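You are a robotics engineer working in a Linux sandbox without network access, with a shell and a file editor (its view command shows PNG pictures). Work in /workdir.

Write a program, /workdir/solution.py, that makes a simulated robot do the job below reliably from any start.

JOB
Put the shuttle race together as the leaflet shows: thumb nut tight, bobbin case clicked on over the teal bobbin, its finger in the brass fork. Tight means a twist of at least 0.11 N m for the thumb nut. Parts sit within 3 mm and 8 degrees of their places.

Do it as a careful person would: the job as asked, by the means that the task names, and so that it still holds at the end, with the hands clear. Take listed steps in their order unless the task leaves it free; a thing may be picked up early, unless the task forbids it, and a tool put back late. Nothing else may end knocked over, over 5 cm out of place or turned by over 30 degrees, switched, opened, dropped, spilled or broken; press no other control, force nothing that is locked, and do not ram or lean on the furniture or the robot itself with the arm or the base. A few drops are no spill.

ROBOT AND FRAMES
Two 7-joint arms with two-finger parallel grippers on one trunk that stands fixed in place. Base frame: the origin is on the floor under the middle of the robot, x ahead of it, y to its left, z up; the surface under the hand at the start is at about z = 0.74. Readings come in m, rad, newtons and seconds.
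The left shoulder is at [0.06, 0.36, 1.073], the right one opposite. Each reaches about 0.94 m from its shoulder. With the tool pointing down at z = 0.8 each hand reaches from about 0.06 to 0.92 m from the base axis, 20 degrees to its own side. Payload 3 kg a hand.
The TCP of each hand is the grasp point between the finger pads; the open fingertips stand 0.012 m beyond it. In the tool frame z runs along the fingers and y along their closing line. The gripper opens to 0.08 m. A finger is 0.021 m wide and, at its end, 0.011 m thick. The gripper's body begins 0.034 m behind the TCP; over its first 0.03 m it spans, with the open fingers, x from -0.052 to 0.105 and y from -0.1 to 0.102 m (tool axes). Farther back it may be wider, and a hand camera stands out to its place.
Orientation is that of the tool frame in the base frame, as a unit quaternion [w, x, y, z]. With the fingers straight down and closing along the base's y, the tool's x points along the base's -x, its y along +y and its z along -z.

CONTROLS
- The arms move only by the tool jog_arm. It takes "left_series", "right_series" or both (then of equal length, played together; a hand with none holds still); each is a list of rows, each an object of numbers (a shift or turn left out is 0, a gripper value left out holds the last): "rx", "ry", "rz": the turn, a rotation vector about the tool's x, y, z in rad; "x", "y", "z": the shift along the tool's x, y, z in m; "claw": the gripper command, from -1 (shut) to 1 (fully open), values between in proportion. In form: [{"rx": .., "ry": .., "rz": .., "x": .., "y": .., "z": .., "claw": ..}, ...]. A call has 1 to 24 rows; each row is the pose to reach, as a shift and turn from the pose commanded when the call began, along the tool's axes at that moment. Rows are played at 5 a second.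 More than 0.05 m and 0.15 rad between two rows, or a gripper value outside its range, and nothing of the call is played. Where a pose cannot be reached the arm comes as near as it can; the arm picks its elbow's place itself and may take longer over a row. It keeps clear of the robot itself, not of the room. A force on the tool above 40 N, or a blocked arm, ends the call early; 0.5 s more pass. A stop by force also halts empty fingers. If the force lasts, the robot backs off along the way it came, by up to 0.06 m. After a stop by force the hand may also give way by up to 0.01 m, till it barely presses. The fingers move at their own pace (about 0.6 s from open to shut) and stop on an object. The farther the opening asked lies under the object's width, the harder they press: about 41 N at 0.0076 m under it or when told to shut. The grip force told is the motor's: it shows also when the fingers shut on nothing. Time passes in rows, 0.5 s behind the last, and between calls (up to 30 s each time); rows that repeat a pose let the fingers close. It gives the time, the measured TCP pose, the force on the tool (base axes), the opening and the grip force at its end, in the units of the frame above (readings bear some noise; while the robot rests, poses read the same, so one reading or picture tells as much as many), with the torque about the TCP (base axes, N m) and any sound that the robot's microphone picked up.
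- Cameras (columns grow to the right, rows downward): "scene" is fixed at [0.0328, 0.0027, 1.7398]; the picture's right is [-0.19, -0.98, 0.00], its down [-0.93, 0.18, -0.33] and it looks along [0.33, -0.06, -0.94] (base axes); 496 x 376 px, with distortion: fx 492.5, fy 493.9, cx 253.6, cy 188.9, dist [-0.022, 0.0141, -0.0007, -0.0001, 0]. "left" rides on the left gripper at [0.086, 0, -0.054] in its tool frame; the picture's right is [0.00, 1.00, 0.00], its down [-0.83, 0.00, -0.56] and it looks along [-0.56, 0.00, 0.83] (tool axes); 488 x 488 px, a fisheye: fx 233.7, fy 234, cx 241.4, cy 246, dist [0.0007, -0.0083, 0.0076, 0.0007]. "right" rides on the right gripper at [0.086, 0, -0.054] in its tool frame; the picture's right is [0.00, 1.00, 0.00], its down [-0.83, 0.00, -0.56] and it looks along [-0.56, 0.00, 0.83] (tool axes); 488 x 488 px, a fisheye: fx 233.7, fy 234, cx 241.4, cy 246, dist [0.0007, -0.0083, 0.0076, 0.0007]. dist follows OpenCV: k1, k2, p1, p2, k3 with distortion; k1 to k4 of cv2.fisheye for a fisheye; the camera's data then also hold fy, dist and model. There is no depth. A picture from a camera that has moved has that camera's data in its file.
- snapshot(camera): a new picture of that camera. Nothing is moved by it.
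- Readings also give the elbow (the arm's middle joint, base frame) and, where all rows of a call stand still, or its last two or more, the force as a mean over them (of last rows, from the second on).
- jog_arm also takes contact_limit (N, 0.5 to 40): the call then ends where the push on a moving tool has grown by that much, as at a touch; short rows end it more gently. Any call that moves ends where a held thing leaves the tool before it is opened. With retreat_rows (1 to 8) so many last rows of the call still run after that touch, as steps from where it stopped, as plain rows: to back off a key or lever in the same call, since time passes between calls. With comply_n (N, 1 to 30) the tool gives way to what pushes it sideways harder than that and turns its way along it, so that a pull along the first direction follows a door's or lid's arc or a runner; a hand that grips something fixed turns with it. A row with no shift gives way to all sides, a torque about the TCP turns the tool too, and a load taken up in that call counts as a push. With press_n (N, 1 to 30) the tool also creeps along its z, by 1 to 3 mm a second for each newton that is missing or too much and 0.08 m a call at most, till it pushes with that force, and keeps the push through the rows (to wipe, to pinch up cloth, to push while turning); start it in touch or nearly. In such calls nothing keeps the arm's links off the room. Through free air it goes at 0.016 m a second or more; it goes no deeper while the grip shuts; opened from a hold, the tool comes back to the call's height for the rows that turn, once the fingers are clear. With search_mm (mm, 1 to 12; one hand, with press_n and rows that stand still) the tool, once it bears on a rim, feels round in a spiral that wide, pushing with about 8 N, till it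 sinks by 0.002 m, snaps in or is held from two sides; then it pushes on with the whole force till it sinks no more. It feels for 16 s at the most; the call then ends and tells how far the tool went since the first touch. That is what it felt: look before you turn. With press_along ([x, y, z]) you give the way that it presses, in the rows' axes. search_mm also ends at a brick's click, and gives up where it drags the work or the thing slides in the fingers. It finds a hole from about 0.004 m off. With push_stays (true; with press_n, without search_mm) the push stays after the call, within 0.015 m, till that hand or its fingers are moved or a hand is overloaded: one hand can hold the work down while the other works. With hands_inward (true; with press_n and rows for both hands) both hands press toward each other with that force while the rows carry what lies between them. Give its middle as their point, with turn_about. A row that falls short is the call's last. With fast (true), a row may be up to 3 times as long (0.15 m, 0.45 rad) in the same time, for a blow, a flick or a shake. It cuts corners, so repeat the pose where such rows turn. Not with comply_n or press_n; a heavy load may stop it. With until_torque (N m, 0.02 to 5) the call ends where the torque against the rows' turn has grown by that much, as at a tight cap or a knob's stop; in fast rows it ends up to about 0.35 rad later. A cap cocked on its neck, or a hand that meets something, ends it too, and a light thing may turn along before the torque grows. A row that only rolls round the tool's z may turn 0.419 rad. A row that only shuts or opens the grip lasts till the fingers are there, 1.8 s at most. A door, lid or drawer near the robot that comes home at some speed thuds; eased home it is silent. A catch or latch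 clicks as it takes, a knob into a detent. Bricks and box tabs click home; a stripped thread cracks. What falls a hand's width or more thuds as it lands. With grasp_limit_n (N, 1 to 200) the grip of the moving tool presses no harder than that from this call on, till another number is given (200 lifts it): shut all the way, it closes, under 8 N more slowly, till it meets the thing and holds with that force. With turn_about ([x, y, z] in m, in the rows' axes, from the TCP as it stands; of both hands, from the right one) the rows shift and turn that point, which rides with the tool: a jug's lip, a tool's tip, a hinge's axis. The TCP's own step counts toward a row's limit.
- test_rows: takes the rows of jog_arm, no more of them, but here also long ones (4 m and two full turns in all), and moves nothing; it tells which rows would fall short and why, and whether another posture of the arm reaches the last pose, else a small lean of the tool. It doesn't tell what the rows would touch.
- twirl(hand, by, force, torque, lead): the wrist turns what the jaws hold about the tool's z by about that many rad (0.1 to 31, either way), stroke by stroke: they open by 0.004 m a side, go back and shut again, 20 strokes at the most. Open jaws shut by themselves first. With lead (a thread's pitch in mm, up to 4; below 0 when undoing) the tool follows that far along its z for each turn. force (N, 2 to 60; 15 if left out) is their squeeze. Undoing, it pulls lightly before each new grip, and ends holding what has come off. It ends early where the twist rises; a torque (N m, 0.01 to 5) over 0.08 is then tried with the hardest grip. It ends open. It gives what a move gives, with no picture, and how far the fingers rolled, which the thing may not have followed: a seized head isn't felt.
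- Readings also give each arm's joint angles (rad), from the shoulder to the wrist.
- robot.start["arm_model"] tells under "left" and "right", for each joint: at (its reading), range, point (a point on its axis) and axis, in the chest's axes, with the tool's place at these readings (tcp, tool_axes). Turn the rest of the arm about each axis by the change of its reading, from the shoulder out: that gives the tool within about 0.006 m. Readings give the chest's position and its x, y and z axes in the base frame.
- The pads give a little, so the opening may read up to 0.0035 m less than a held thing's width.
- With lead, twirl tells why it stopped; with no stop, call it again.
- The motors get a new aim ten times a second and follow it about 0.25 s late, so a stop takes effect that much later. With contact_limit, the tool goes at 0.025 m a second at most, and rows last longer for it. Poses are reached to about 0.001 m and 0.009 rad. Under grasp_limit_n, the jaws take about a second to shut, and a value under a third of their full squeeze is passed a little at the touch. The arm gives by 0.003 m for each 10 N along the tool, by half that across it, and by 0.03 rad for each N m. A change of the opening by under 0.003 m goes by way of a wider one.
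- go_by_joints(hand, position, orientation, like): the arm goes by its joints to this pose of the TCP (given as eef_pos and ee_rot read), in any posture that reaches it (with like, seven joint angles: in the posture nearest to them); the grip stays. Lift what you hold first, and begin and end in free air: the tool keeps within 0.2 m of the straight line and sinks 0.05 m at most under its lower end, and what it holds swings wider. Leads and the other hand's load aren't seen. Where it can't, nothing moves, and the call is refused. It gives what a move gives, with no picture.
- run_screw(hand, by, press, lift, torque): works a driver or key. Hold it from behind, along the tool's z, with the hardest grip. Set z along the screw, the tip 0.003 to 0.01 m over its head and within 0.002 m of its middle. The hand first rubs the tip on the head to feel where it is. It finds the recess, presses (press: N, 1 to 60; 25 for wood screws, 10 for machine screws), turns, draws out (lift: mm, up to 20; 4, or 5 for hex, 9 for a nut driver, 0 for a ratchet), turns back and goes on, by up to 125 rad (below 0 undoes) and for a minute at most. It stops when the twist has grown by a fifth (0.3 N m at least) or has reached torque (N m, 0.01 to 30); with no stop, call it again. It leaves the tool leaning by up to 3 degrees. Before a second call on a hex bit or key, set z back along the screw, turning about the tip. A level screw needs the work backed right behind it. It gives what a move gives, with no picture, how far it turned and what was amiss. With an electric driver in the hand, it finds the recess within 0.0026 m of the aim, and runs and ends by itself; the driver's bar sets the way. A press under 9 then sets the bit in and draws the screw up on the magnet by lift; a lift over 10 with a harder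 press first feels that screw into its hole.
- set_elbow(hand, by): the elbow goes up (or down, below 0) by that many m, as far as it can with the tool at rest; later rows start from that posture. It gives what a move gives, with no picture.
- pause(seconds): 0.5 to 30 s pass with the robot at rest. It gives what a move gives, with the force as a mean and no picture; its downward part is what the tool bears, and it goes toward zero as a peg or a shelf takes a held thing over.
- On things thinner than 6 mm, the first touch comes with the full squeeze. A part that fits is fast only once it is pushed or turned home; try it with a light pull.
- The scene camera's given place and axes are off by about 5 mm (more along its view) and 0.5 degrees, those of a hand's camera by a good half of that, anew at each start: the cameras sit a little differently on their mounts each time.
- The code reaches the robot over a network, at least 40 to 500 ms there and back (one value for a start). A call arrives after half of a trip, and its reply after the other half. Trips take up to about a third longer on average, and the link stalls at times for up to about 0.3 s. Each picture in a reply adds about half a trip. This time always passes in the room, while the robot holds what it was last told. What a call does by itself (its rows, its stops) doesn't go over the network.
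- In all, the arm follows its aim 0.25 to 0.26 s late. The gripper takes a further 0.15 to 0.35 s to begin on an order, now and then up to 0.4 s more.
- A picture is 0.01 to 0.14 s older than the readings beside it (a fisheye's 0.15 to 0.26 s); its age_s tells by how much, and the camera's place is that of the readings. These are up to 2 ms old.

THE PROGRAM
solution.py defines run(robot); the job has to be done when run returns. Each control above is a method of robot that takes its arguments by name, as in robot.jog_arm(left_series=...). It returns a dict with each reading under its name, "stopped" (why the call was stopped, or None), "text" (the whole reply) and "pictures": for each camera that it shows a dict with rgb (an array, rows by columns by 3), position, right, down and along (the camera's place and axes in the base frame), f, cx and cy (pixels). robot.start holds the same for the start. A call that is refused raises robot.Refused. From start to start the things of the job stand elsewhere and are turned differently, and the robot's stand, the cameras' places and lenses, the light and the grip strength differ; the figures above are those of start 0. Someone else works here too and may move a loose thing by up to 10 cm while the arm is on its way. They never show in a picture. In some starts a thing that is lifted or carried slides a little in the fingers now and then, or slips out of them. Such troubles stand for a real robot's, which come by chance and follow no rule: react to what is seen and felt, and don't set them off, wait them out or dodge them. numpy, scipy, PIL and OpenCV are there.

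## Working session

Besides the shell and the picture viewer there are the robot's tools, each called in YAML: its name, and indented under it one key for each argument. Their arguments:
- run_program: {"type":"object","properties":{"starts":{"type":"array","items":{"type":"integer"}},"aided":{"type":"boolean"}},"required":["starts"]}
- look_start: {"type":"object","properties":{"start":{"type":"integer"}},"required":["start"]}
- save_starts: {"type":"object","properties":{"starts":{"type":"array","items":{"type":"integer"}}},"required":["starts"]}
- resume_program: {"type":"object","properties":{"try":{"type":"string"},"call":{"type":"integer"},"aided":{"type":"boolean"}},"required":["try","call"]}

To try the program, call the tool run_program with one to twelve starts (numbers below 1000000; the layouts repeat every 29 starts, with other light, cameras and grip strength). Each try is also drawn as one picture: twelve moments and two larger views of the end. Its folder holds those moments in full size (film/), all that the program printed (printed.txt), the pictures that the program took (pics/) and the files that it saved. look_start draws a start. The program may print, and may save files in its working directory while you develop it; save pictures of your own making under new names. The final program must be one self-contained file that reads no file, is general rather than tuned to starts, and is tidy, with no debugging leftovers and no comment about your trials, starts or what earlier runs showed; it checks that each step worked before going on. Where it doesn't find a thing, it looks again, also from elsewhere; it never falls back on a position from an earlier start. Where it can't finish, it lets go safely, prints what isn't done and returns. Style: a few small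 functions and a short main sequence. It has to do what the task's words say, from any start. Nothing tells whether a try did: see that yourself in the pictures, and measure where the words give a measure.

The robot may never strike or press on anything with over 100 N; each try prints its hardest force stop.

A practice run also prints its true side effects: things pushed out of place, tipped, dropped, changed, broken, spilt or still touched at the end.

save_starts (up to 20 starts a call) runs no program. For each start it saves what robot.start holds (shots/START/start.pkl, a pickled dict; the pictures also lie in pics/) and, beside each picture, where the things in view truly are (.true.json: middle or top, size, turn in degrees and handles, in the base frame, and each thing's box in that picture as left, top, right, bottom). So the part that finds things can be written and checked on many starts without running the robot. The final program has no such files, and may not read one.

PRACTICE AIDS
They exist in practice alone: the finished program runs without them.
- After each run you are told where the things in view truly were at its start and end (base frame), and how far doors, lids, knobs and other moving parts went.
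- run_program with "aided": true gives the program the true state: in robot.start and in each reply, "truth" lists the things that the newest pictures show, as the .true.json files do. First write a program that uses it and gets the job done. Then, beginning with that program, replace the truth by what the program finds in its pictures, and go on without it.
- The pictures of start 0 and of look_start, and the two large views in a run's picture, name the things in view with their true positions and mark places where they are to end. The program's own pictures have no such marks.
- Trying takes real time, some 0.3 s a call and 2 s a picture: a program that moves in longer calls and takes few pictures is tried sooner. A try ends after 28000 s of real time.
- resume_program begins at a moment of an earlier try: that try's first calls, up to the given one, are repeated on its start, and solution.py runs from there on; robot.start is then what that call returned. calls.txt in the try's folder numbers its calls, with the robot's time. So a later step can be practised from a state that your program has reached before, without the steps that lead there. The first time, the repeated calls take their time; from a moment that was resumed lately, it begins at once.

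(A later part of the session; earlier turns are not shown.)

```bash
cd /workdir && cat dev/c3_search.py dev/dbg.py dev/build.py && python3 dev/build.py dev
```

```text
# ---------------------------------------------------------------- finding things

def level_grid(middle, half, cell):
    x, y = np.meshgrid(*(m + np.arange(-h, h + 0.1, cell) for m, h in zip(middle, half)), indexing='ij')
    return np.stack([x, y, 0 * x + TABLE], -1)


def disc(radius):
    return cv2.getStructuringElement(cv2.MORPH_ELLIPSE, (2 * radius + 1,) * 2)


def template(shape, rest, cell):
    """The level edges of a shape lying in this way, seen from above: places, directions and heights."""
    edge = visible_edges(shape, rest, np.array([0, 0, 400]))
    points, tangents = apply(rest, edge[:, :3]), edge[:, 3:] @ rest[:3, :3].T
    level = np.flatnonzero(abs(tangents[:, 2]) < 0.6)
    level = level[::max(round(cell), len(level) // 90)]
    return points[level] @ [1, 1j, 0], np.angle(tangents[level] @ [1, 1j, 0]), 2 * np.round(points[level, 2] / 2)


def edge_maps(view, points, mask):
    """How distinct the picture's edges within a mask are on a grid of points, for each of eight directions."""
    pixels = view.pixels(points)
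    dx, dy = np.gradient(cv2.GaussianBlur(sample(view.light, pixels), (0, 0), 0.7), axis=(0, 1))
    edges = ((dy - 1j * dx) ** 2).sum(-1)
    edges *= sample(mask, pixels) * view.shows(pixels, FINGERS_ROW) / (abs(edges) + 0.03 ** 2)
    return [(edges * np.exp(-1j * np.pi * k / 4)).real.astype(np.float32) for k in range(8)]


def sightings(view, bench, name, rests=(np.eye(4),), near=None):
    """The places at which a picture may show a thing, as (score, pose), the best first."""
    shape, far = bench.shapes[name], view.eye[2] - TABLE
    size = norm(creases(shape)[:, :2], axis=1).max() + 5
    cell = far / 125 * max(1, size / 30) ** 0.5
    middle, half = (view.eye + 0.35 * far * view.given[:3, 2], 0.75 * far) if near is None else (near[:3, 3], 35)
    grid, rim = level_grid(middle[:2], [half + size] * 2, cell), int(size / cell) + 1
    grid[..., 2] += bench.ground[bench.cells(grid)] * (name in SEATS)
    mask = cv2.dilate(cv2.morphologyEx(view.coloured(name), cv2.MORPH_OPEN, np.ones((2, 2))), disc(3)) * view.fresh
    maps = lru_cache(None)(lambda z: edge_maps(view, grid + [0, 0, z], mask))
    spots, found = grid[rim:-rim, rim:-rim], []
    for rest in rests:
        places, directions, heights = template(shape, rest, cell)
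        count = 1 if name in ROUND and lean(rest) == 0 else int(4 * abs(places).max() / cell)
        scores = np.zeros((count, *spots.shape[:2]), np.float32)
        for score, turn in zip(scores, np.arange(count) * 2 * np.pi / count):
            cells = np.round(places * np.exp(1j * turn) / cell) + rim * (1 + 1j)
            for at, k, z in zip(cells, np.round((directions + turn) * 8 / np.pi).astype(int) % 8, heights):
                score += maps(z)[k][int(at.real):, int(at.imag):][:len(score), :len(score)]
        best = scores.max(0) * bench.open[bench.cells(spots)] / len(places)
        for i, j in np.argwhere((best > 0.2) & (best == cv2.dilate(best, disc(int(8 / cell))))):
            found.append((best[i, j], pose(*spots[i, j], rz=360 * scores[:, i, j].argmax() / count) @ rest))
    return sorted(found, key=lambda sighting: -sighting[0])


def spots_seen(views, bench, name, taken=()):
    """The sightings of a thing in pictures from afar, one for each place, the best first."""
    found = [(score * min(1, view.sharpness(T[:3, 3]) / 0.3), T)
             for view in views for score, T in sightings(view, bench, name)]
    spots = []
    for score, T in sorted(found, key=lambda sighting: -sighting[0]):
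        if all(apart(T, other) > 18 for other in [*taken, *(spot for _, spot in spots)]):
            spots.append((score, T))
    return spots[:8]


class Bench:
    """The hands, what stands on the table, and maps of its height in cells of 1 mm."""

    CORNER, SIZE = np.array([200, -700]), (804, 1304)

    def __init__(self, hands):
        self.hands, self.shapes, self.poses, self.bumps = hands, dict(SHAPES), {}, np.zeros((0, 3))
        self.tall, self.open = np.zeros(self.SIZE, np.float32), np.ones(self.SIZE, np.float32)
        self.redraw()

    def cells(self, points):
        index = np.clip(np.round(points[..., :2] - self.CORNER), 0, np.array(self.SIZE) - 1).astype(int)
        return index[..., 0], index[..., 1]

    def read(self, heights, points):
        return TABLE + heights[self.cells(points)]

    def heights(self, names):
        heights = np.zeros(self.SIZE, np.float32)
        for name in set(names) & set(self.poses):
            points = apply(self.poses[name], lattice(self.shapes[name]))
            np.maximum.at(heights, self.cells(points), points[:, 2] + 0.5 - TABLE)
        return cv2.morphologyEx(heights, cv2.MORPH_CLOSE, np.ones((3, 3)))

    def redraw(self):
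        """solid: tray and race. ground: the same without rims and pins. near, wide: everything, with margins."""
        self.solid, things = self.heights(('tray', 'race')), self.heights(self.poses)
        self.ground = cv2.morphologyEx(self.solid, cv2.MORPH_OPEN, np.ones((17, 17)))
        np.maximum.at(things, self.cells(self.bumps), self.bumps[:, 2] - TABLE)
        self.near = np.maximum(self.tall, sum(cv2.dilate(things, disc(margin)) for margin in (1, 2, 4)) / 3)
        self.wide = np.maximum(self.tall, cv2.dilate(things, np.ones((45, 45))))

    def bump(self, points):
        """Notes that something unknown stopped these points of the hand."""
        self.bumps = np.vstack([self.bumps, points[points[:, 2] < points[:, 2].min() + 5]])
        self.redraw()

    def build_in(self, name):
        """From now on the part counts as a piece of the race."""
        del self.poses[name]
        self.shapes['race'] += seated(name)
        self.redraw()

    def depth(self, points, wide=False):
        """How deep these points would be in something."""
        return self.read(self.wide if wide else self.near, points) - points[:, 2]

    def overlap(self, points, wide=False):
        return np.maximum(self.depth(points, wide), 0).sum()

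    def map_tall_things(self, views):
        """Any large patch that hides the table is taken to rise steeply from its front edge on.
        tall: that height. open: where a part may lie. room: how far the table is bare all round."""
        grid = level_grid((600, -50), (400, 650), 4)
        weights = [view.sharpness(grid) for view in views]
        votes = sum(weight * sample(view.coloured('table'), view.pixels(grid)) for view, weight in zip(views, weights))
        bare = ndimage.binary_opening(votes > sum(weights) / 2, disc(3))
        bare |= self.read(cv2.dilate(self.heights(['tray']), np.ones((31, 31))), grid) > TABLE
        labels, _ = ndimage.label(bare)
        bare = labels == np.bincount(labels[bare]).argmax()
        hidden = ndimage.binary_opening(~bare & (bare.cumsum(0) + ~bare.any(0) > 0), np.ones((11, 11)))
        labels, _ = ndimage.label(hidden)
        hidden &= np.bincount(labels.ravel())[labels] > 1200
        rows = np.arange(len(grid))[:, None]
        tall = np.minimum(1.7 * 4 * (rows - np.maximum.accumulate(rows * ~hidden)), 270)
        on_table = np.roll(bare.cumsum(0) > 0, -11, 0) & (tall < 60)
        self.tall, self.open, self.room = (np.kron(cells, np.ones((4, 4))).astype(np.float32) for cells in (
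            cv2.dilate(tall, np.ones((7, 11))), on_table, 4 * ndimage.distance_transform_edt(bare)))
        self.redraw()

    def take_stock(self, views, race):
        """Where the loose parts seem to lie, no two in one place."""
        on_race = [race @ pose(x, y) for x in range(-50, 51, 20) for y in range(-30, 31, 20)]
        self.spots = {name: spots_seen(views, self, name, on_race)[:4] for name in SEATS}
        choices = [spots + [(0, None)] for spots in self.spots.values()]

        def merit(choice):
            places = [T for _, T in choice if T is not None]
            return sum(score for score, _ in choice) - sum(apart(A, B) < 18 for A, B in product(places, places) if A is not B)

        for name, (_, T) in zip(SEATS, max(product(*choices), key=merit)):
            if T is not None:
                self.poses[name] = T
        self.redraw()

    def resting(self, name, T):
        """The pose in which a part would come to rest on the tray or the race if let down from this one."""
        points = apply(T, creases(SHAPES[name])[:, :3])
        middle = apply(T, lattice(SHAPES[name]).mean(0))
        rise = np.c_[np.ones(len(points)), points[:, :2] - middle[:2]]
        z, a, b = linprog([1, 0, 0], -rise, points[:, 2] - self.read(self.solid, points),
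                          bounds=[(None, None), (-0.4, 0.4), (-0.4, 0.4)]).x
        return pose(*middle + [0, 0, z], np.degrees(b), -np.degrees(a)) @ pose(*-middle) @ T


def learn_table_tint(views):
    grid = level_grid((520, 0), (70, 450), 6)
    views[0].hand.table_tint = np.median(np.vstack(
        [sample(view.tint, view.pixels(grid))[view.sharpness(grid) > 0.03] for view in views]), 0)
import pickle, os, time  # DEV
np.set_printoptions(precision=2, suppress=True, linewidth=200, legacy='1.25')  # DEV
KEPT = []; CLOCK = [0, None]; TRUTH = {}; CALLS = [0]; LINES = []  # DEV
NAME = dict(race='shuttle race', hook='shuttle hook', ring='race ring', case='bobbin case', nut='thumb nut', bobbin='teal bobbin', tray='shuttle parts tray')  # DEV
def log(*a): LINES.append(' '.join(map(str, [f'[{len(KEPT)} c{CALLS[0]} {CLOCK[0]:.0f}s]', *[round(float(v), 2) if isinstance(v, (float, np.floating)) else v for v in a]])))  # DEV
def report(): open('log.txt', 'w').write('\n'.join(LINES) + '\n')  # DEV
_print = print  # DEV
def print(*a): log('PRINT', *a); report(); _print(*a)  # DEV
def keep(view, **more):  # DEV
    h = view.hand; b = BENCH[0] if BENCH else None  # DEV
    pickle.dump(dict(view.picture, side=h.side, mount=h.mount, at=h.at, width=h.width, part=h.part, hold=h.hold, tint=getattr(h, 'table_tint', None), truth=dict(TRUTH), call=CALLS[0], poses=dict(b.poses), shapes=dict(b.shapes), **more), open(f'v{len(KEPT) + 1:03d}.pkl', 'wb')); KEPT.append(1); report()  # DEV
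BENCH = []; _init = Bench.__init__  # DEV
def _spy_init(self, hands): _init(self, hands); BENCH[:] = [self]  # DEV
Bench.__init__ = _spy_init  # DEV
def true_pose(k):  # DEV
    t = TRUTH[NAME[k]]; c = np.array(t['centre']) * 1000  # DEV
    return pose(c[0], c[1], t['foot_top_z'][0] * 1000, rz=t['yaw'] + (90 if k == 'tray' else 0)) @ pose(y=-dict(hook=3.75, case=5.8).get(k, 0))  # DEV
def err(k, T):  # DEV
    if T is None or NAME[k] not in TRUTH: return np.zeros(0) if T is None else np.r_[T[:3, 3], heading(T), lean(T)].round(1)  # DEV
    R = true_pose(k); return np.r_[(T - R)[:3, 3], wrap(heading(T) - heading(R)) * (k not in ROUND), lean(T), TRUTH[NAME[k]]['tilt']].round(1)  # DEV
def tell(k): return ('true', numbers(inv(true_pose('race')) @ true_pose(k))[[0, 1, 2, 5]].round(1), TRUTH[NAME[k]]['tilt']) if NAME[k] in TRUTH else ''  # DEV
class Spy:  # DEV
    def __init__(s, robot): s.r = robot; s.start = robot.start; s.Refused = robot.Refused; TRUTH.update({t['name']: t for t in robot.start.get('truth') or []})  # DEV
    def __getattr__(s, n):  # DEV
        def f(**k):  # DEV
            r = getattr(s.r, n)(**k); CALLS[0] += 1; TRUTH.update({t['name']: t for t in r.get('truth') or []}); return r  # DEV
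        return f  # DEV
import sys,glob
parts=sorted(glob.glob('dev/c[0-9]_*.py')); mode=sys.argv[1]
if mode.startswith('exp'): parts=[p for p in parts if int(p[5]) in (1,2,4)]+['dev/dbg.py',f'dev/{mode}.py']
elif mode=='dev': parts+=['dev/dbg.py']+[f'dev/{m}.py' for m in sys.argv[2:]]
s=''.join(open(p).read() for p in parts)
if mode=='final': s=''.join(l for l in s.splitlines(True) if not l.rstrip().endswith('# DEV'))
compile(s,'solution.py','exec'); open('solution.py','w').write(s); print(len(s.splitlines()),'lines')
1159 lines
```

run_program:
  starts: [0]
  aided: true

```text
start 0: the program ran to its end; ended at 825 s after 575 calls; force stops 0; side effects: none; picture: runs/040_start0/film.png
truly, at the start (base frame, m): shuttle race middle [0.485, 0.091, 0.761], turned 89.0 degrees; shuttle hook middle [0.309, -0.269, 0.749], turned -90.0 degrees; teal bobbin middle [0.332, -0.028, 0.746], turned 93.0 degrees; race ring middle [0.453, -0.161, 0.757], turned 71.0 degrees; thumb nut middle [0.317, -0.113, 0.748], turned -129.0 degrees; bobbin case middle [0.373, -0.096, 0.749], turned -127.0 degrees; yellow t-shirt middle [0.656, 0.3, 0.777]; leaflet middle [0.683, -0.118, 0.873], turned -90.0 degrees; shuttle parts tray middle [0.424, -0.268, 0.747], turned -88.0 degrees; green long-sleeved top middle [0.653, -0.503, 0.769]
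truly, at the end (base frame, m): shuttle race middle [0.484, 0.091, 0.761], turned 91.0 degrees; shuttle hook middle [0.481, 0.092, 0.771], turned 88.0 degrees; teal bobbin middle [0.484, 0.091, 0.77], turned 89.0 degrees; race ring middle [0.484, 0.091, 0.774], turned 91.0 degrees; thumb nut middle [0.484, 0.128, 0.781], turned -148.0 degrees; bobbin case middle [0.479, 0.091, 0.773], turned 93.0 degrees; yellow t-shirt middle [0.656, 0.3, 0.777]; leaflet middle [0.683, -0.118, 0.873], turned -90.0 degrees; shuttle parts tray middle [0.424, -0.269, 0.747], turned -88.0 degrees
Looking again: the hook slipped out.
Looking again: the hook did not come up.
Looking again: the ring did not come up.
Looking again: stopped in row 7 (right hand): the held thing left the tool; the commanded pose is now the measured one.
Looking again: the ring did not come up.
Looking again: the case does not go in.
The shuttle race is together.
```

```bash
cd /workdir && cut -c1-220 runs/040_start0/log.txt | grep -v follow
```

```text
[8 c31 39s] tray 0.34 [-4.  -2.9  0.   0.4  0.   0. ]
[9 c35 53s] race right 0.64 [-3.9 -1.2  1.8 -0.2  0.1  0. ]
[10 c38 57s] race right 0.62 [-1.7 -3.5  1.7 -0.3  0.1  0. ]
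[11 c41 63s] race right 0.69 [ 4.  -0.3  1.7 -0.2  0.3  0. ]
[12 c44 66s] mount [0.28 2.31 3.7 ] [-0.27  2.12  3.52 -0.14  0.46 -0.35] 0.59 [ 0.   0.1 -0.   0.3  0.   0. ]
[13 c48 78s] race left 0.63 [-0.6  1.5 -4.   0.3  0.1  0. ]
[14 c51 82s] race left 0.68 [-1.3  0.7 -3.8  0.4  0.1  0. ]
[15 c55 88s] race left 0.71 [-0.1 -1.2 -4.1  0.3  0.2  0. ]
[16 c59 93s] mount [-0.05  3.37 -2.49] [ 0.17  3.53 -2.32  0.13 -0.2   0.18] 0.64 [-0.1  0.3  0.   0.1  0.   0. ]
[16 c59 93s] tray 0.6 [ 0.  -0.6  0.   0.3  0.   0. ]
[16 c59 93s] stock ('hook', array([ 0.5, -1.2])) ('bobbin', array([-0.4,  3.1])) ('ring', array([-0.7, -0.5])) ('nut', array([0.5, 0.7])) ('case', array([0.8, 0.7]))
[18 c66 117s] inspect right hook [(0.55, 0), (0.55, 0), (0.54, 1), (0.54, 1), (0.53, 1)] [ 0.4 -0.7  0.   1.4  0.   0. ]
[18 c66 117s] located hook [ 0.4 -0.7  0.   1.8  0.   0. ]
[18 c66 117s] sits hook [-363.67  173.67  -22.   -177.29    0.  ] ('true', array([-363.1,  173.4,    0. , -179. ]), 0)
[18 c66 117s] grip right hook [ 0.   4.5 18.5 90. ] 28.2 cost 6.32 0.42 roll -63.04
[19 c69 123s] hover hook 0.61 [-0.08 -0.57  0.3   0.23 -0.01  0.42]
[20 c75 131s] in hand hook 0.62 [ 0.83 -0.12 -1.04  0.05 -0.32  1.17] 27.6 [-0.4 -0.2  1.   0.7  0.3  0. ]
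[20 c75 131s] gripped hook short 1.6 width 27.6 28.2 16.8
[21 c81 141s] in hand hook 0.57 [ 0.19 -0.31 -0.51 -0.61  1.92  5.87] 27.6 [0.1 0.6 1.1 2.1 1.6 0. ]
[21 c84 146s] insert right hook [0. 0.] above 5.5 base [ 1.03  0.53 27.5  -0.06] tips 35.5 ('true', array([ 1.4,  0.3, 27. , -8. ]), 1)
[22 c88 149s] in hand hook 0.59 [ 0.18 -0.1  -0.53 -0.62  1.7   5.78] 27.5 [0.8 0.  1.2 2.4 1.8 1. ]
[22 c91 154s] insert right hook [-0.37  0.34] above 5.5 base [ 0.07  0.28 27.5  -0.13] tips 35.5 ('true', array([-0.6,  0.3, 27. , -8. ]), 1)
[23 c94 156s] in hand hook 0.58 [ 0.12 -0.08 -0.48 -0.5   1.67  6.03] 27.5 [ 0.6 -0.4  0.5  2.2  1.7  1. ]
[23 c97 161s] insert right hook [ 0.06 -0.7 ] above 5.3 base [-0.37 -1.26 27.3  -0.13] tips 35.3 ('true', array([-0.6, -0.7, 27. , -8. ]), 1)
[24 c100 163s] in hand hook 0.56 [ 0.09 -0.13 -0.48 -0.51  1.99  6.12] 27.5 [-0.2  0.7  0.8  2.1  2.   1. ]
[24 c103 168s] insert right hook [0.53 0.69] above 5.3 base [ 0.87  0.43 27.3  -0.01] tips 35.3 ('true', array([ 0.4,  0.3, 27. , -8. ]), 1)
[25 c106 170s] in hand hook 0.56 [ 0.07 -0.08 -0.5  -0.36  1.91  5.97] 27.5 [ 0.4 -0.4  1.3  2.2  1.9  1. ]
[25 c110 176s] insert right hook [-0.98 -0.17] above 5.8 base [-1.15 -0.7  27.8  -0.15] tips 35.8 ('true', array([-1.6, -0.7, 28. , -8. ]), 1)
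[26 c113 178s] in hand hook 0.52 [-0.08 -0.16 -0.37 -0.57  2.55  6.49] 27.5 [ 0.3 -0.2  1.1  1.7  2.6  1. ]
[26 c116 183s] insert right hook [ 0.94 -0.6 ] above 5.2 base [ 0.14 -1.24 27.2  -0.13] tips 35.2 ('true', array([-0.6, -1.7, 27. , -8. ]), 1)
[27 c119 185s] in hand hook 0.55 [-0.07 -0.06 -0.37 -0.4   2.17  6.07] 27.5 [-0.2 -0.1  0.5  2.1  2.2  1. ]
[27 c120 188s]   jog stopped in row 4 (right hand): the held thing left the tool; the commanded pose is now the measured one [ 0.25  0.45  0.2   0.   -0.    0.07] {'contact_limit': 3}
[27 c122 190s] insert right hook [-0.32  1.18] above 7.0 base [-0.88  0.93 29.   -0.07] tips 37.0 ('true', array([-0.1, -0.7, 22. , -1. ]), 0)
[28 c125 193s] PRINT Looking again: the hook slipped out.
[30 c134 203s] inspect right hook [(0.35, 0), (0.34, 5), (0.33, 1), (0.24, 3), (0.21, 166)] [ -0.2   0.4  -0.2 177.2   0.    0. ]
[30 c134 203s] inspect right hook [(0.35, 0), (0.34, 5), (0.33, 1), (0.24, 166), (0.24, 3)] [ -0.2   0.4  -0.2 177.2   0.    0. ]
[30 c134 203s] located hook [  -0.2    0.4   -0.2 -177.3    0.     0. ]
[30 c134 203s] sits hook [  -0.01   -0.63   -0.2  -178.61    0.  ] ('true', array([-0.1, -0.7, 22. , -1. ]), 0)
[30 c134 203s] grip right hook [ 0.   4.5 18.5 90. ] 28.2 cost 6.45 0.42 roll -90.68
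[31 c137 211s] hover hook 0.23 [ 0.01  0.92  0.11  0.09 -0.13  1.68]
[32 c143 220s] in hand hook 0.27 [ 1.01 -0.33  3.08  0.26 -1.05 -0.59] 27.4 [  -0.8    0.1   -3.4 -173.7    1.1    1. ]
[32 c143 220s] gripped hook short -0.4 width 27.4 28.2 16.6
[32 c144 222s]   jog stopped in row 4 (right hand): the held thing left the tool; the commanded pose is now the measured one [ 0.92  0.97  0.46  0.   -0.07  0.08] {'contact_limit': 5}
[32 c146 225s] PRINT Looking again: the hook did not come up.
[34 c154 232s] inspect right hook [(0.58, 1), (0.55, 0), (0.37, 6), (0.22, 10), (0.21, 167)] [ 0.1 -0.8  0.6  1.9  0.5  0. ]
[34 c154 232s] located hook [ 0.  -0.8  0.6  1.8  0.5  0. ]
[34 c154 232s] sits hook [-0.24  0.57  0.58 -4.51  0.45] ('true', array([ 0.5,  0.3, 22. , -6. ]), 0)
[34 c154 232s] sits hook [-0.24  0.57  0.58 -4.51  0.45] ('true', array([ 0.5,  0.3, 22. , -6. ]), 0)
[36 c160 239s] inspect right bobbin [(0.59, 0), (0.59, 0), (0.53, 3), (0.53, 4), (0.52, 5)] [ 0.4  0.3  0.  -0.   0.   0. ]
[36 c160 239s] located bobbin [ 0.4  0.3  0.  -0.   0.   0. ]
[36 c160 239s] sits bobbin [-120.48  151.57  -23.7   -90.35    0.  ] ('true', array([-121.7,  150.9,    0. ,    4. ]), 0)
[36 c160 239s] grip right bobbin [  0.   0.  15. 100.] 20.2 cost 0.02 0 roll 3.34
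[37 c163 244s] hover bobbin 0.6 [-0.18  1.1  -0.08 -0.04  0.12 -0.  ]
[38 c169 253s] in hand bobbin 0.45 [-0.06 -0.23 -1.11 -0.26  0.17  0.  ] 18.9 [-0.2 -0.6  0.1 -0.   0.3  0. ]
[38 c169 253s] gripped bobbin short 0.5 width 18.9 20.2 15.8
[39 c173 258s] in hand bobbin 0.61 [-1.3  -0.01 -0.59 -0.33 -0.18  0.  ] 18.9 [-0.6  0.9  0.3 -0.   0.3  0. ]
[39 c176 262s] insert right bobbin [0. 0.] above 4.8 base [   1.39   -0.41   38.8  -100.1 ] tips 41.8 ('true', array([ 3. ,  0.1, 39. , -5. ]), 0)
[40 c179 265s] in hand bobbin 0.62 [-1.27  0.01 -0.6  -0.03 -0.13  0.  ] 18.9 [ 0.1  1.5  0.1 -0.   0.1  0. ]
[40 c182 269s] insert right bobbin [-0.37  0.34] above 5.0 base [   0.77   -0.13   38.99 -100.14] tips 42.0 ('true', array([ 2.,  0., 39., -5.]), 0)
[41 c185 271s] in hand bobbin 0.61 [-1.31 -0.03 -0.54 -0.1  -0.19  0.  ] 18.9 [-0.1  1.3 -0.2 -0.   0.1  0. ]
[41 c188 275s] insert right bobbin [ 0.06 -0.7 ] above 4.7 base [   0.69   -0.93   38.69 -100.09] tips 41.7 ('true', array([ 1., -1., 39., -5.]), 0)
[42 c191 277s] in hand bobbin 0.63 [-1.26 -0.03 -0.63 -0.29 -0.2   0.  ] 18.9 [-0.3  0.9  0.  -0.   0.3  0. ]
[42 c195 283s] insert right bobbin [0.53 0.69] above 3.1 base [  0.26   0.99  37.1  -99.96] tips 40.1 ('true', array([ 1.,  1., 38., -3.]), 1)
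[43 c198 285s] in hand bobbin 0.64 [-1.51 -0.   -0.32  0.01  1.03  0.01] 18.8 [ 0.2  1.7 -0.5 -0.   0.6  1. ]
[43 c201 291s] insert right bobbin [-0.98 -0.17] above -0.0 base [  -0.68   -0.47   33.99 -100.12] tips 37.0 ('true', array([ 0.,  0., 34., -3.]), 2)
[45 c210 301s] inspect right bobbin [(0.45, 0), (0.26, 7), (0.2, 30), (0.19, 6), (0.19, 0)] [ 0.5  0.2 -0.3  0.   0.   0. ]
[45 c210 301s] inspect right bobbin [(0.45, 0), (0.26, 7), (0.22, 90), (0.22, 89), (0.2, 30)] [ 0.5  0.2 -0.3  0.   0.   0. ]
[45 c210 301s] located bobbin [ 0.5  0.2 -0.3  0.   0.   0. ]
[45 c210 301s] sits bobbin [-0.27 -0.37  0.    0.46  0.  ] ('true', array([ 0.,  0., 24., -3.]), 0)
[45 c210 301s] sits bobbin [-0.27 -0.37  0.    0.46  0.  ] ('true', array([ 0.,  0., 24., -3.]), 0)
[47 c218 310s] inspect right ring [(0.58, 7), (0.58, 7), (0.58, 7), (0.58, 7), (0.57, 173)] [-0.1  1.   6.1  0.1  7.   7. ]
[47 c218 310s] located ring [-0.1  1.   6.1  0.1  7.1  7. ]
[47 c218 310s] sits ring [-251.96   28.8   -16.86  -17.97    7.06] ('true', array([-252.5,   27.6,    5. ,  -18. ]), 7)
[47 c218 310s] grip right ring [ 0.  24.8 17.2 90. ] 13.8 cost 0.43 0.42 roll 86.96
[48 c222 319s] hover ring 0.68 [ 0.25  0.28 -0.02 -0.56  0.09  0.05]
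[49 c228 327s] in hand ring 0.6 [-0.58 -0.28 -0.27 -0.18  0.1   0.08] 13.1 [ 0.5  1.4  6.5 -0.   6.9  7. ]
[49 c228 327s] gripped ring short 0.41 width 13.1 13.8 18.4
[49 c229 330s]   jog stopped in row 4 (right hand): the held thing left the tool; the commanded pose is now the measured one [ 0.12 -1.34  0.31  0.06 -0.05  0.06] {'contact_limit': 5}
[49 c231 332s] PRINT Looking again: the ring did not come up.
[51 c239 340s] inspect right ring [(0.66, 7), (0.66, 7), (0.66, 7), (0.63, 173), (0.6, 173)] [ 0.   1.5  6.  -0.1  6.6  7. ]
[51 c239 340s] located ring [ 0.   1.5  6.  -0.1  6.6  7. ]
[51 c239 340s] sits ring [-250.43   29.72  -17.04  -17.12    6.6 ] ('true', array([-251.5,   28.6,    5. ,  -17. ]), 7)
[51 c239 340s] grip right ring [ 0.  24.8 17.2 90. ] 13.8 cost 0.44 0.42 roll 87.61
[52 c242 346s] hover ring 0.66 [ 0.    0.05  0.22 -0.49 -0.28 -0.04]
[53 c248 354s] in hand ring 0.61 [ 0.32 -0.24 -0.38 -0.59  0.39  0.42] 13.0 [0.5 0.3 5.5 0.5 5.9 6. ]
[53 c248 354s] gripped ring short 0.51 width 13.0 13.8 18.5
[53 c250 358s]   jog stopped in row 7 (right hand): the held thing left the tool; the commanded pose is now the measured one [-10.21 103.27  -0.02   2.73  -1.37   7.54] {}
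[53 c250 358s] PRINT Looking again: stopped in row 7 (right hand): the held thing left the tool; the commanded pose is now the measured one.
[55 c260 368s] inspect right ring [(0.04, 3), (0.04, 3), (0.01, 2), (0.01, 2), (0.0, 2)] [  34.2  134.4   55.4 -164.1    3.1   15. ]
[55 c260 368s] inspect right ring [(0.04, 3), (0.04, 3), (0.01, 2), (0.01, 2), (0.0, 2)] [  34.2  134.4   55.4 -164.1    3.1   15. ]
[58 c269 379s] inspect right ring [(0.6, 15), (0.6, 15), (0.57, 165), (0.44, 15), (0.35, 170)] [ 0.8 -1.1 13.7  0.1 15.2 15. ]
[58 c269 379s] located ring [ 0.8 -1.1 13.7  0.2 15.2 15. ]
[58 c269 379s] sits ring [-241.71   41.    -17.35  -22.89   15.16] ('true', array([-239.8,   41.8,   -3. ,  -24. ]), 15)
[58 c269 379s] grip right ring [ 0.  24.8 17.2 90. ] 13.8 cost 0.39 0.41 roll 77.93
[59 c272 385s] hover ring 0.64 [ 0.13  0.09 -0.19  0.34 -0.1  -0.06]
[60 c278 393s] in hand ring 0.63 [ 0.16 -0.48 -0.35 -0.09 -0.43  2.14] 13.3 [ 0.  -0.8 13.7 -0.  15.  15. ]
[60 c278 393s] gripped ring short -0.17 width 13.3 13.8 17.9
[60 c279 396s]   jog stopped in row 4 (right hand): the held thing left the tool; the commanded pose is now the measured one [ 0.81 -1.04  0.17 -0.02 -0.06 -0.03] {'contact_limit': 5}
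[60 c281 398s] PRINT Looking again: the ring did not come up.
[62 c290 408s] inspect right ring [(0.63, 14), (0.63, 14), (0.6, 166), (0.59, 166), (0.55, 14)] [ 0.3 -1.5 13.2  0.4 14.4 14. ]
[62 c290 408s] located ring [ 0.3 -1.5 13.2  0.4 14.4 14. ]
[62 c290 408s] sits ring [-241.     40.56  -17.76  -20.8    14.44] ('true', array([-238.7,   40.8,   -3. ,  -22. ]), 14)
[62 c290 408s] grip right ring [ 0.  24.8 17.2 90. ] 13.8 cost 0.4 0.41 roll 80.2
[63 c293 415s] hover ring 0.67 [-0.15 -0.23  0.03  0.21  0.07  0.  ]
[64 c299 423s] in hand ring 0.62 [-0.01 -0.03 -0.51  0.29 -0.85 -0.31] 13.1 [ 0.3 -1.7 13.2 -0.3 13.8 14. ]
[64 c299 423s] gripped ring short -0.43 width 13.1 13.8 18.7
[65 c304 430s] in hand ring 0.58 [ 0.09 -0.1  -0.27  0.21 -3.1  -0.19] 13.1 [-0.2  0.2  2.8  0.2  2.9  4. ]
[65 c307 437s] insert right ring [0. 0.] above 0.27 base [ 0.1  -0.42 28.27 -0.03] tips 33.2 ('true', array([ 0.,  0., 28.,  0.]), 0)
[67 c316 446s] inspect right ring [(0.63, 0), (0.6, 0), (0.53, 0), (0.49, 0), (0.35, 1)] [-0.4  0.8  0.   0.4  0.   0. ]
[67 c316 446s] located ring [-0.4  0.8  0.   0.4  0.   0. ]
[67 c316 446s] sits ring [0.58 0.08 0.   0.1  0.  ] ('true', array([ 0.,  0., 28.,  0.]), 0)
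[67 c316 446s] sits ring [0.58 0.08 0.   0.1  0.  ] ('true', array([ 0.,  0., 28.,  0.]), 0)
[69 c324 458s] inspect right nut [(0.56, 2), (0.54, 2), (0.54, 2), (0.54, 2), (0.5, 0)] [-0.8  0.5 -1.4  0.   1.6  0. ]
[69 c324 458s] located nut [-0.8  0.5 -1.4  0.   1.6  0. ]
[69 c324 458s] sits nut [-242.66  166.01  -33.9   -91.08    1.58] ('true', array([-206.9,  164.4,    0. ,  142. ]), 0)
[69 c324 458s] grip right nut [ 0.   0.  15.5 90. ] 19.4 cost 0.0 0 roll -0.83
[70 c328 464s] hover nut 0.29 [0.9  1.04 0.17 0.36 0.07 0.01]
[71 c334 473s] in hand nut 0.44 [ 1.03 -0.19 -2.22 -0.29 -3.69 -0.  ] 19.2 [0.1 0.5 0.8 0.  2.4 1. ]
[71 c334 473s] gripped nut short 0.21 width 19.2 19.4 20.1
[72 c338 478s] in hand nut 0.47 [ 0.85 -0.27 -1.98 -0.5  -3.47 -0.04] 19.2 [0.5 0.  0.6 0.  3.4 1. ]
[72 c341 483s] insert right nut [0. 0.] above -2.32 base [ 37.04   1.    36.18 -89.75] tips 39.0 ('true', array([ 37.,  -1.,  38., 141.]), 0)
[74 c350 493s] inspect right nut [(0.5, 2), (0.26, 13), (0.23, 171), (0.22, 0), (0.22, 0)] [-0.1  0.  -0.3 -0.   1.9  0. ]
[74 c350 493s] located nut [-0.1  0.  -0.3 -0.   1.9  0. ]
[74 c350 493s] sits nut [-0.15  0.12  5.16  3.9   1.86] ('true', array([ 37.,  -1.,  38., 141.]), 0)
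[75 c356 507s] stroke 240.42 0 18.7 23.5 [-0.03, -0.01, -0.01] [-0.33  0.27 24.5 ] ('true', array([ 37. ,  -0.6,  37. , -98. ]), 0) [ 1.3 -0.3  0.  -1.   0.   0. ]
[75 c361 518s] stroke 480.37 0 19.0 19.7 [0.0, -0.01, -0.03] [ 0.27  1.27 23.8 ] ('true', array([37.,  1., 37., 26.]), 0) [ 0.3 -0.3  0.  -0.   0.   0. ]
[75 c366 528s] stroke 720.43 0 18.4 19.5 [-0.04, 0.0, 0.02] [ 0.07  1.37 22.8 ] ('true', array([ 37. ,  -0.6,  36. , 147. ]), 0) [ 1.3 -0.3  0.  -1.   0.   0. ]
[75 c371 538s] stroke 960.65 0 18.7 20.3 [0.04, -0.02, 0.01] [ 0.27  1.87 23.2 ] ('true', array([ 37. ,  -0.6,  36. , -93. ]), 0) [ 1.3 -0.3  0.  -1.   0.   0. ]
[75 c376 549s] stroke 1201.07 0 18.9 20.0 [0.0, 0.0, -0.03] [ 0.47  1.27 22.3 ] ('true', array([37.,  1., 35., 28.]), 0) [ 0.3 -0.3  0.  -0.   0.   0. ]
[75 c381 559s] stroke 1441.44 0 18.7 19.6 [-0.06, -0.03, 0.0] [-0.13  1.17 22.4 ] ('true', array([ 37. ,  -0.6,  35. , 148. ]), 0) [ 1.3 -0.3  0.  -1.   0.   0. ]
[75 c386 569s] stroke 1681.53 0 18.7 19.5 [-0.05, -0.07, 0.0] [ 0.37 -0.23 20.8 ] ('true', array([ 37.,   0.,  34., -91.]), 0) [-0.7 -0.3  0.  -0.   0.   0. ]
[75 c391 579s] stroke 1921.76 0 18.6 20.2 [0.02, 0.02, -0.03] [ 0.07  0.57 20.6 ] ('true', array([37.,  0., 34., 29.]), 0) [ 0.3 -0.3  0.  -0.   0.   0. ]
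[75 c396 589s] stroke 2161.86 0 18.6 19.8 [0.01, -0.04, -0.01] [ 0.07  0.17 20.  ] ('true', array([ 37.,   0.,  33., 149.]), 0) [ 0.3 -0.3  0.  -0.   0.   0. ]
[75 c401 597s] stroke 2185.36 1 18.7 20.5 [-0.01, -0.03, 0.08] [ 0.17  0.37 20.5 ] ('true', array([ 37.,   0.,  33., 124.]), 0) [ 0.3 -0.3  0.  -0.   0.   0. ]
[75 c406 603s] stroke 2205.36 2 18.7 20.9 [0.04, 0.02, 0.02] [ 0.67  0.27 18.9 ] ('true', array([ 37.,   0.,  33., 134.]), 0) [ 0.3 -0.3  0.  -0.   0.   0. ]
[75 c410 608s] stroke 2230.74 3 18.9 19.2 [-0.04, 0.0, 0.07] [ 0.57  0.07 18.8 ] ('true', array([ 37. ,  -0.6,  33. , 121. ]), 0) [ 0.3 -0.3  0.  -1.   0.   0. ]
[77 c419 618s] inspect right nut [(0.41, 3), (0.34, 0), (0.3, 8), (0.27, 171), (0.25, 0)] [ 0.6  0.6  1.1 -0.   3.3  0. ]
[77 c419 618s] inspect right nut [(0.41, 3), (0.34, 0), (0.3, 8), (0.27, 171), (0.25, 0)] [ 0.6  0.6  1.1 -0.   3.3  0. ]
[77 c419 618s] located nut [ 0.6  0.6  1.1 -0.   3.3  0. ]
[77 c419 618s] sits nut [ 0.94 -1.35  1.58  2.57  3.26] ('true', array([ 37. ,  -0.6,  33. , 121. ]), 0)
[77 c419 618s] sits nut [ 0.94 -1.35  1.58  2.57  3.26] ('true', array([ 37. ,  -0.6,  33. , 121. ]), 0)
[79 c426 627s] inspect right case [(0.45, 0), (0.44, 0), (0.42, 0), (0.4, 0), (0.4, 1)] [-0.1 -0.2  0.  -0.4  0.   0. ]
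[79 c426 627s] located case [-0.2 -0.2  0.  -0.2  0.   0. ]
[79 c426 627s] sits case [-182.09  117.55  -23.71  142.1     0.  ] ('true', array([-181.5,  118.8,    0. ,  142. ]), 0)
[79 c426 627s] grip right case [  0.   0.  20. -50.] 24.6 cost 0.48 0.01 roll 96.82
[80 c429 630s] hover case 0.38 [ 0.49 -0.25  0.1   0.21  0.08  0.22]
[81 c435 639s] in hand case 0.37 [ 0.23 -0.16 -1.23 -0.41  0.16 -0.3 ] 23.5 [0.1 0.1 1.2 0.1 0.4 0. ]
[81 c435 639s] gripped case short 1.2 width 23.5 24.6 16.3
[82 c439 646s] in hand case 0.56 [ 0.11 -0.12 -1.29 -0.44  0.38 -0.25] 23.5 [ 0.4 -0.8  1.  -0.1  0.6  0. ]
[82 c442 651s] insert right case [0. 0.] above 5.9 base [ 0.77  0.4  36.29 -0.07] tips 45.5 ('true', array([ 1.1,  0.2, 37. ,  0. ]), 0)
[83 c446 654s] in hand case 0.53 [ 0.19 -0.19 -1.42 -0.66  0.44 -0.43] 23.5 [-0.5 -0.4  1.2  0.   0.8  0. ]
[83 c449 659s] insert right case [-0.37  0.34] above 6.1 base [-0.44  1.54 36.49  0.03] tips 45.7 ('true', array([ 0.1,  1.2, 37. ,  0. ]), 1)
[84 c452 662s] in hand case 0.56 [-0.04 -0.2  -1.28 -0.59  0.93 -0.1 ] 23.5 [-0.   0.2  1.2 -0.3  1.1  1. ]
[84 c455 667s] insert right case [ 0.06 -0.7 ] above 5.89 base [ 0.61  0.1  36.29 -0.09] tips 45.49 ('true', array([ 1.1,  0.2, 37. ,  0. ]), 1)
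[85 c458 669s] in hand case 0.57 [-0.05 -0.23 -1.28 -0.73  0.96 -0.16] 23.5 [-0.  -0.2  0.7 -0.2  1.2  1. ]
[85 c461 674s] insert right case [0.53 0.69] above 6.09 base [ 1.    1.27 36.49 -0.02] tips 45.69 ('true', array([ 1.1,  1.2, 37. ,  0. ]), 1)
[86 c464 676s] in hand case 0.55 [ 0.04 -0.2  -1.35 -0.58  0.91  0.01] 23.5 [-0.2 -0.5  0.8 -0.4  1.1  1. ]
[86 c468 682s] insert right case [-0.98 -0.17] above 5.39 base [-1.44 -1.06 35.79 -0.05] tips 44.99 ('true', array([-0.9, -0.8, 35. ,  0. ]), 3)
[87 c471 684s] in hand case 0.56 [-0.23 -0.26 -1.32 -0.58  2.76  0.2 ] 23.5 [-0.1 -1.   1.3 -0.6  2.9  3. ]
[87 c474 689s] insert right case [ 0.94 -0.6 ] above 5.89 base [ 0.98 -0.57 36.29 -0.02] tips 45.49 ('true', array([ 1.1,  0.2, 36. ,  0. ]), 4)
[88 c477 691s] in hand case 0.55 [-0.28 -0.16 -1.33 -0.4   2.88  0.16] 23.5 [ 0.1 -0.7  1.9 -0.5  3.   4. ]
[88 c480 696s] insert right case [-0.32  1.18] above 5.59 base [-0.16  1.44 35.99 -0.08] tips 45.19 ('true', array([ 0.1,  1.2, 36. ,  0. ]), 4)
[89 c484 700s] in hand case 0.53 [-0.25 -0.25 -1.32 -0.78  2.83  0.26] 23.5 [-0.1 -0.5  1.2 -0.6  3.   4. ]
[89 c487 705s] insert right case [-0.61 -1.17] above 3.99 base [ 1.03 -1.87 34.39 -0.08] tips 43.59 ('true', array([ 1.1, -1.8, 34. ,  0. ]), 4)
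[90 c491 708s] in hand case 0.54 [-0.29 -0.23 -1.35 -0.66  2.91  0.07] 23.5 [-0.5 -0.1  2.1 -0.4  3.   4. ]
[90 c494 713s] insert right case [1.33 0.49] above 5.89 base [ 2.49  0.3  36.29  0.34] tips 45.49 ('true', array([ 2.2,  1.2, 36. ,  1. ]), 3)
[91 c497 715s] in hand case 0.55 [-0.34 -0.32 -1.49 -0.7   2.67 -0.05] 23.5 [ 0.2 -0.5  1.4 -0.8  2.7  3. ]
[91 c500 720s] insert right case [-1.39  0.57] above 5.09 base [-1.21  0.53 35.49  0.07] tips 44.69 ('true', array([-1.8,  0.2, 35. ,  1. ]), 4)
[92 c503 723s] in hand case 0.47 [-0.13 -0.91 -1.54 -2.31  2.13  1.05] 23.5 [ 0.2 -0.4  2.3 -2.4  3.3  4. ]
[92 c506 728s] insert right case [ 0.67 -1.43] above 3.39 base [ 0.5  -2.27 33.79  0.06] tips 42.99 ('true', array([ 0.2, -1.8, 33. ,  1. ]), 5)
[93 c509 731s] in hand case 0.39 [-0.08 -0.95 -1.06 -2.4   0.39  0.91] 23.5 [ 0.8 -0.3  1.5 -2.2  2.5  5. ]
[93 c512 736s] insert right case [0.5  1.58] above 5.39 base [-0.99  1.81 35.79  0.08] tips 44.99 ('true', array([-0.8,  1.2, 35. ,  1. ]), 5)
[93 c512 736s] PRINT Looking again: the case does not go in.
[95 c523 753s] inspect right case [(0.57, 0), (0.57, 0), (0.55, 0), (0.55, 0), (0.55, 0)] [ 0.2  0.2  0.  -0.8  0.   0. ]
[95 c523 753s] located case [ 0.2  0.2  0.  -0.8  0.   0. ]
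[95 c523 753s] sits case [  0.76 112.64 -23.72  60.61   0.  ] ('true', array([  2.1, 112.3,   0. ,  61. ]), 0)
[95 c523 753s] grip right case [  0.   0.  20. -50.] 24.6 cost 0.0 0.01 roll 0.81
[96 c527 759s] hover case 0.41 [0.18 0.07 0.03 0.16 0.19 0.36]
[97 c533 767s] in hand case 0.44 [ 0.48 -0.28 -1.1  -0.38 -0.28 -0.64] 23.4 [ 0.5 -0.5  1.1 -0.2  0.5  0. ]
[97 c533 767s] gripped case short 1.7 width 23.4 24.6 16.2
[98 c537 773s] in hand case 0.41 [ 1.52 -0.99  0.84 -2.01 -4.87 -1.2 ] 23.8 [ 0.7  0.6  1.7 -3.6  5.3  2. ]
[98 c540 778s] insert right case [0. 0.] above 7.89 base [-0.23  0.37 36.09 -0.14] tips 47.49 ('true', array([-0.4,  0.2, 35. ,  5. ]), 4)
[99 c543 780s] in hand case 0.53 [ 0.43 -0.31  0.82 -0.22 -0.67 -3.88] 23.8 [-0.5 -0.6  1.5 -1.6  3.8  4. ]
[99 c546 785s] insert right case [-0.37  0.34] above 8.59 base [-1.16  0.54 36.68 -0.05] tips 48.19 ('true', array([-1.4,  1.3, 37. ,  5. ]), 1)
[100 c549 787s] in hand case 0.43 [ 0.84 -0.99  1.09 -2.53 -1.8  -2.19] 23.8 [ 0.  -0.4  0.3 -3.2  2.9  1. ]
[100 c552 794s] insert right case [ 0.06 -0.7 ] above 1.29 base [ 0.04 -0.34 29.14 -0.19] tips 40.89 ('true', array([-0.4,  0.2, 29. ,  5. ]), 2)
[102 c561 804s] inspect right case [(0.54, 1), (0.37, 7), (0.33, 0), (0.32, 0), (0.24, 177)] [-0.   0.   1.4 -0.9  1.3  0. ]
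[102 c561 804s] located case [ 0.3  0.1  1.2 -0.6  0.9  0. ]
[102 c561 804s] sits case [0.15 0.22 2.48 1.67 0.94] ('true', array([ 0.3,  0.2, 25. ,  2. ]), 0)
[103 c567 815s]   heard snap
[103 c567 815s] press 8 0.4 snap ('true', array([ 0.3, -0.8, 24. ,  2. ]), 0)
[105 c574 822s] inspect right case [(0.49, 1), (0.46, 2), (0.39, 0), (0.31, 1), (0.21, 177)] [-0.2 -0.3  2.2 -0.9  0.9  0. ]
[105 c574 822s] located case [-0.1 -0.4  1.4 -0.6  0.7  0. ]
[105 c574 822s] sits case [-0.61 -0.72  1.72  1.76  0.68] ('true', array([ 0.3, -0.8, 24. ,  2. ]), 0)
[105 c574 822s] sits case [-0.61 -0.72  1.72  1.76  0.68] ('true', array([ 0.3, -0.8, 24. ,  2. ]), 0)
[105 c574 822s] PRINT The shuttle race is together.
[105 c575 825s] end ('hook', array([ 0.9, -0.8, 22. , -3. ]), 0) ('bobbin', array([-0.,  0., 24., -2.]), 0) ('ring', array([-0.,  0., 28.,  0.]), 0) ('nut', array([ 37. ,  -0.6,  33. , 121. ]), 0) ('case', array([ 0.3, -
```

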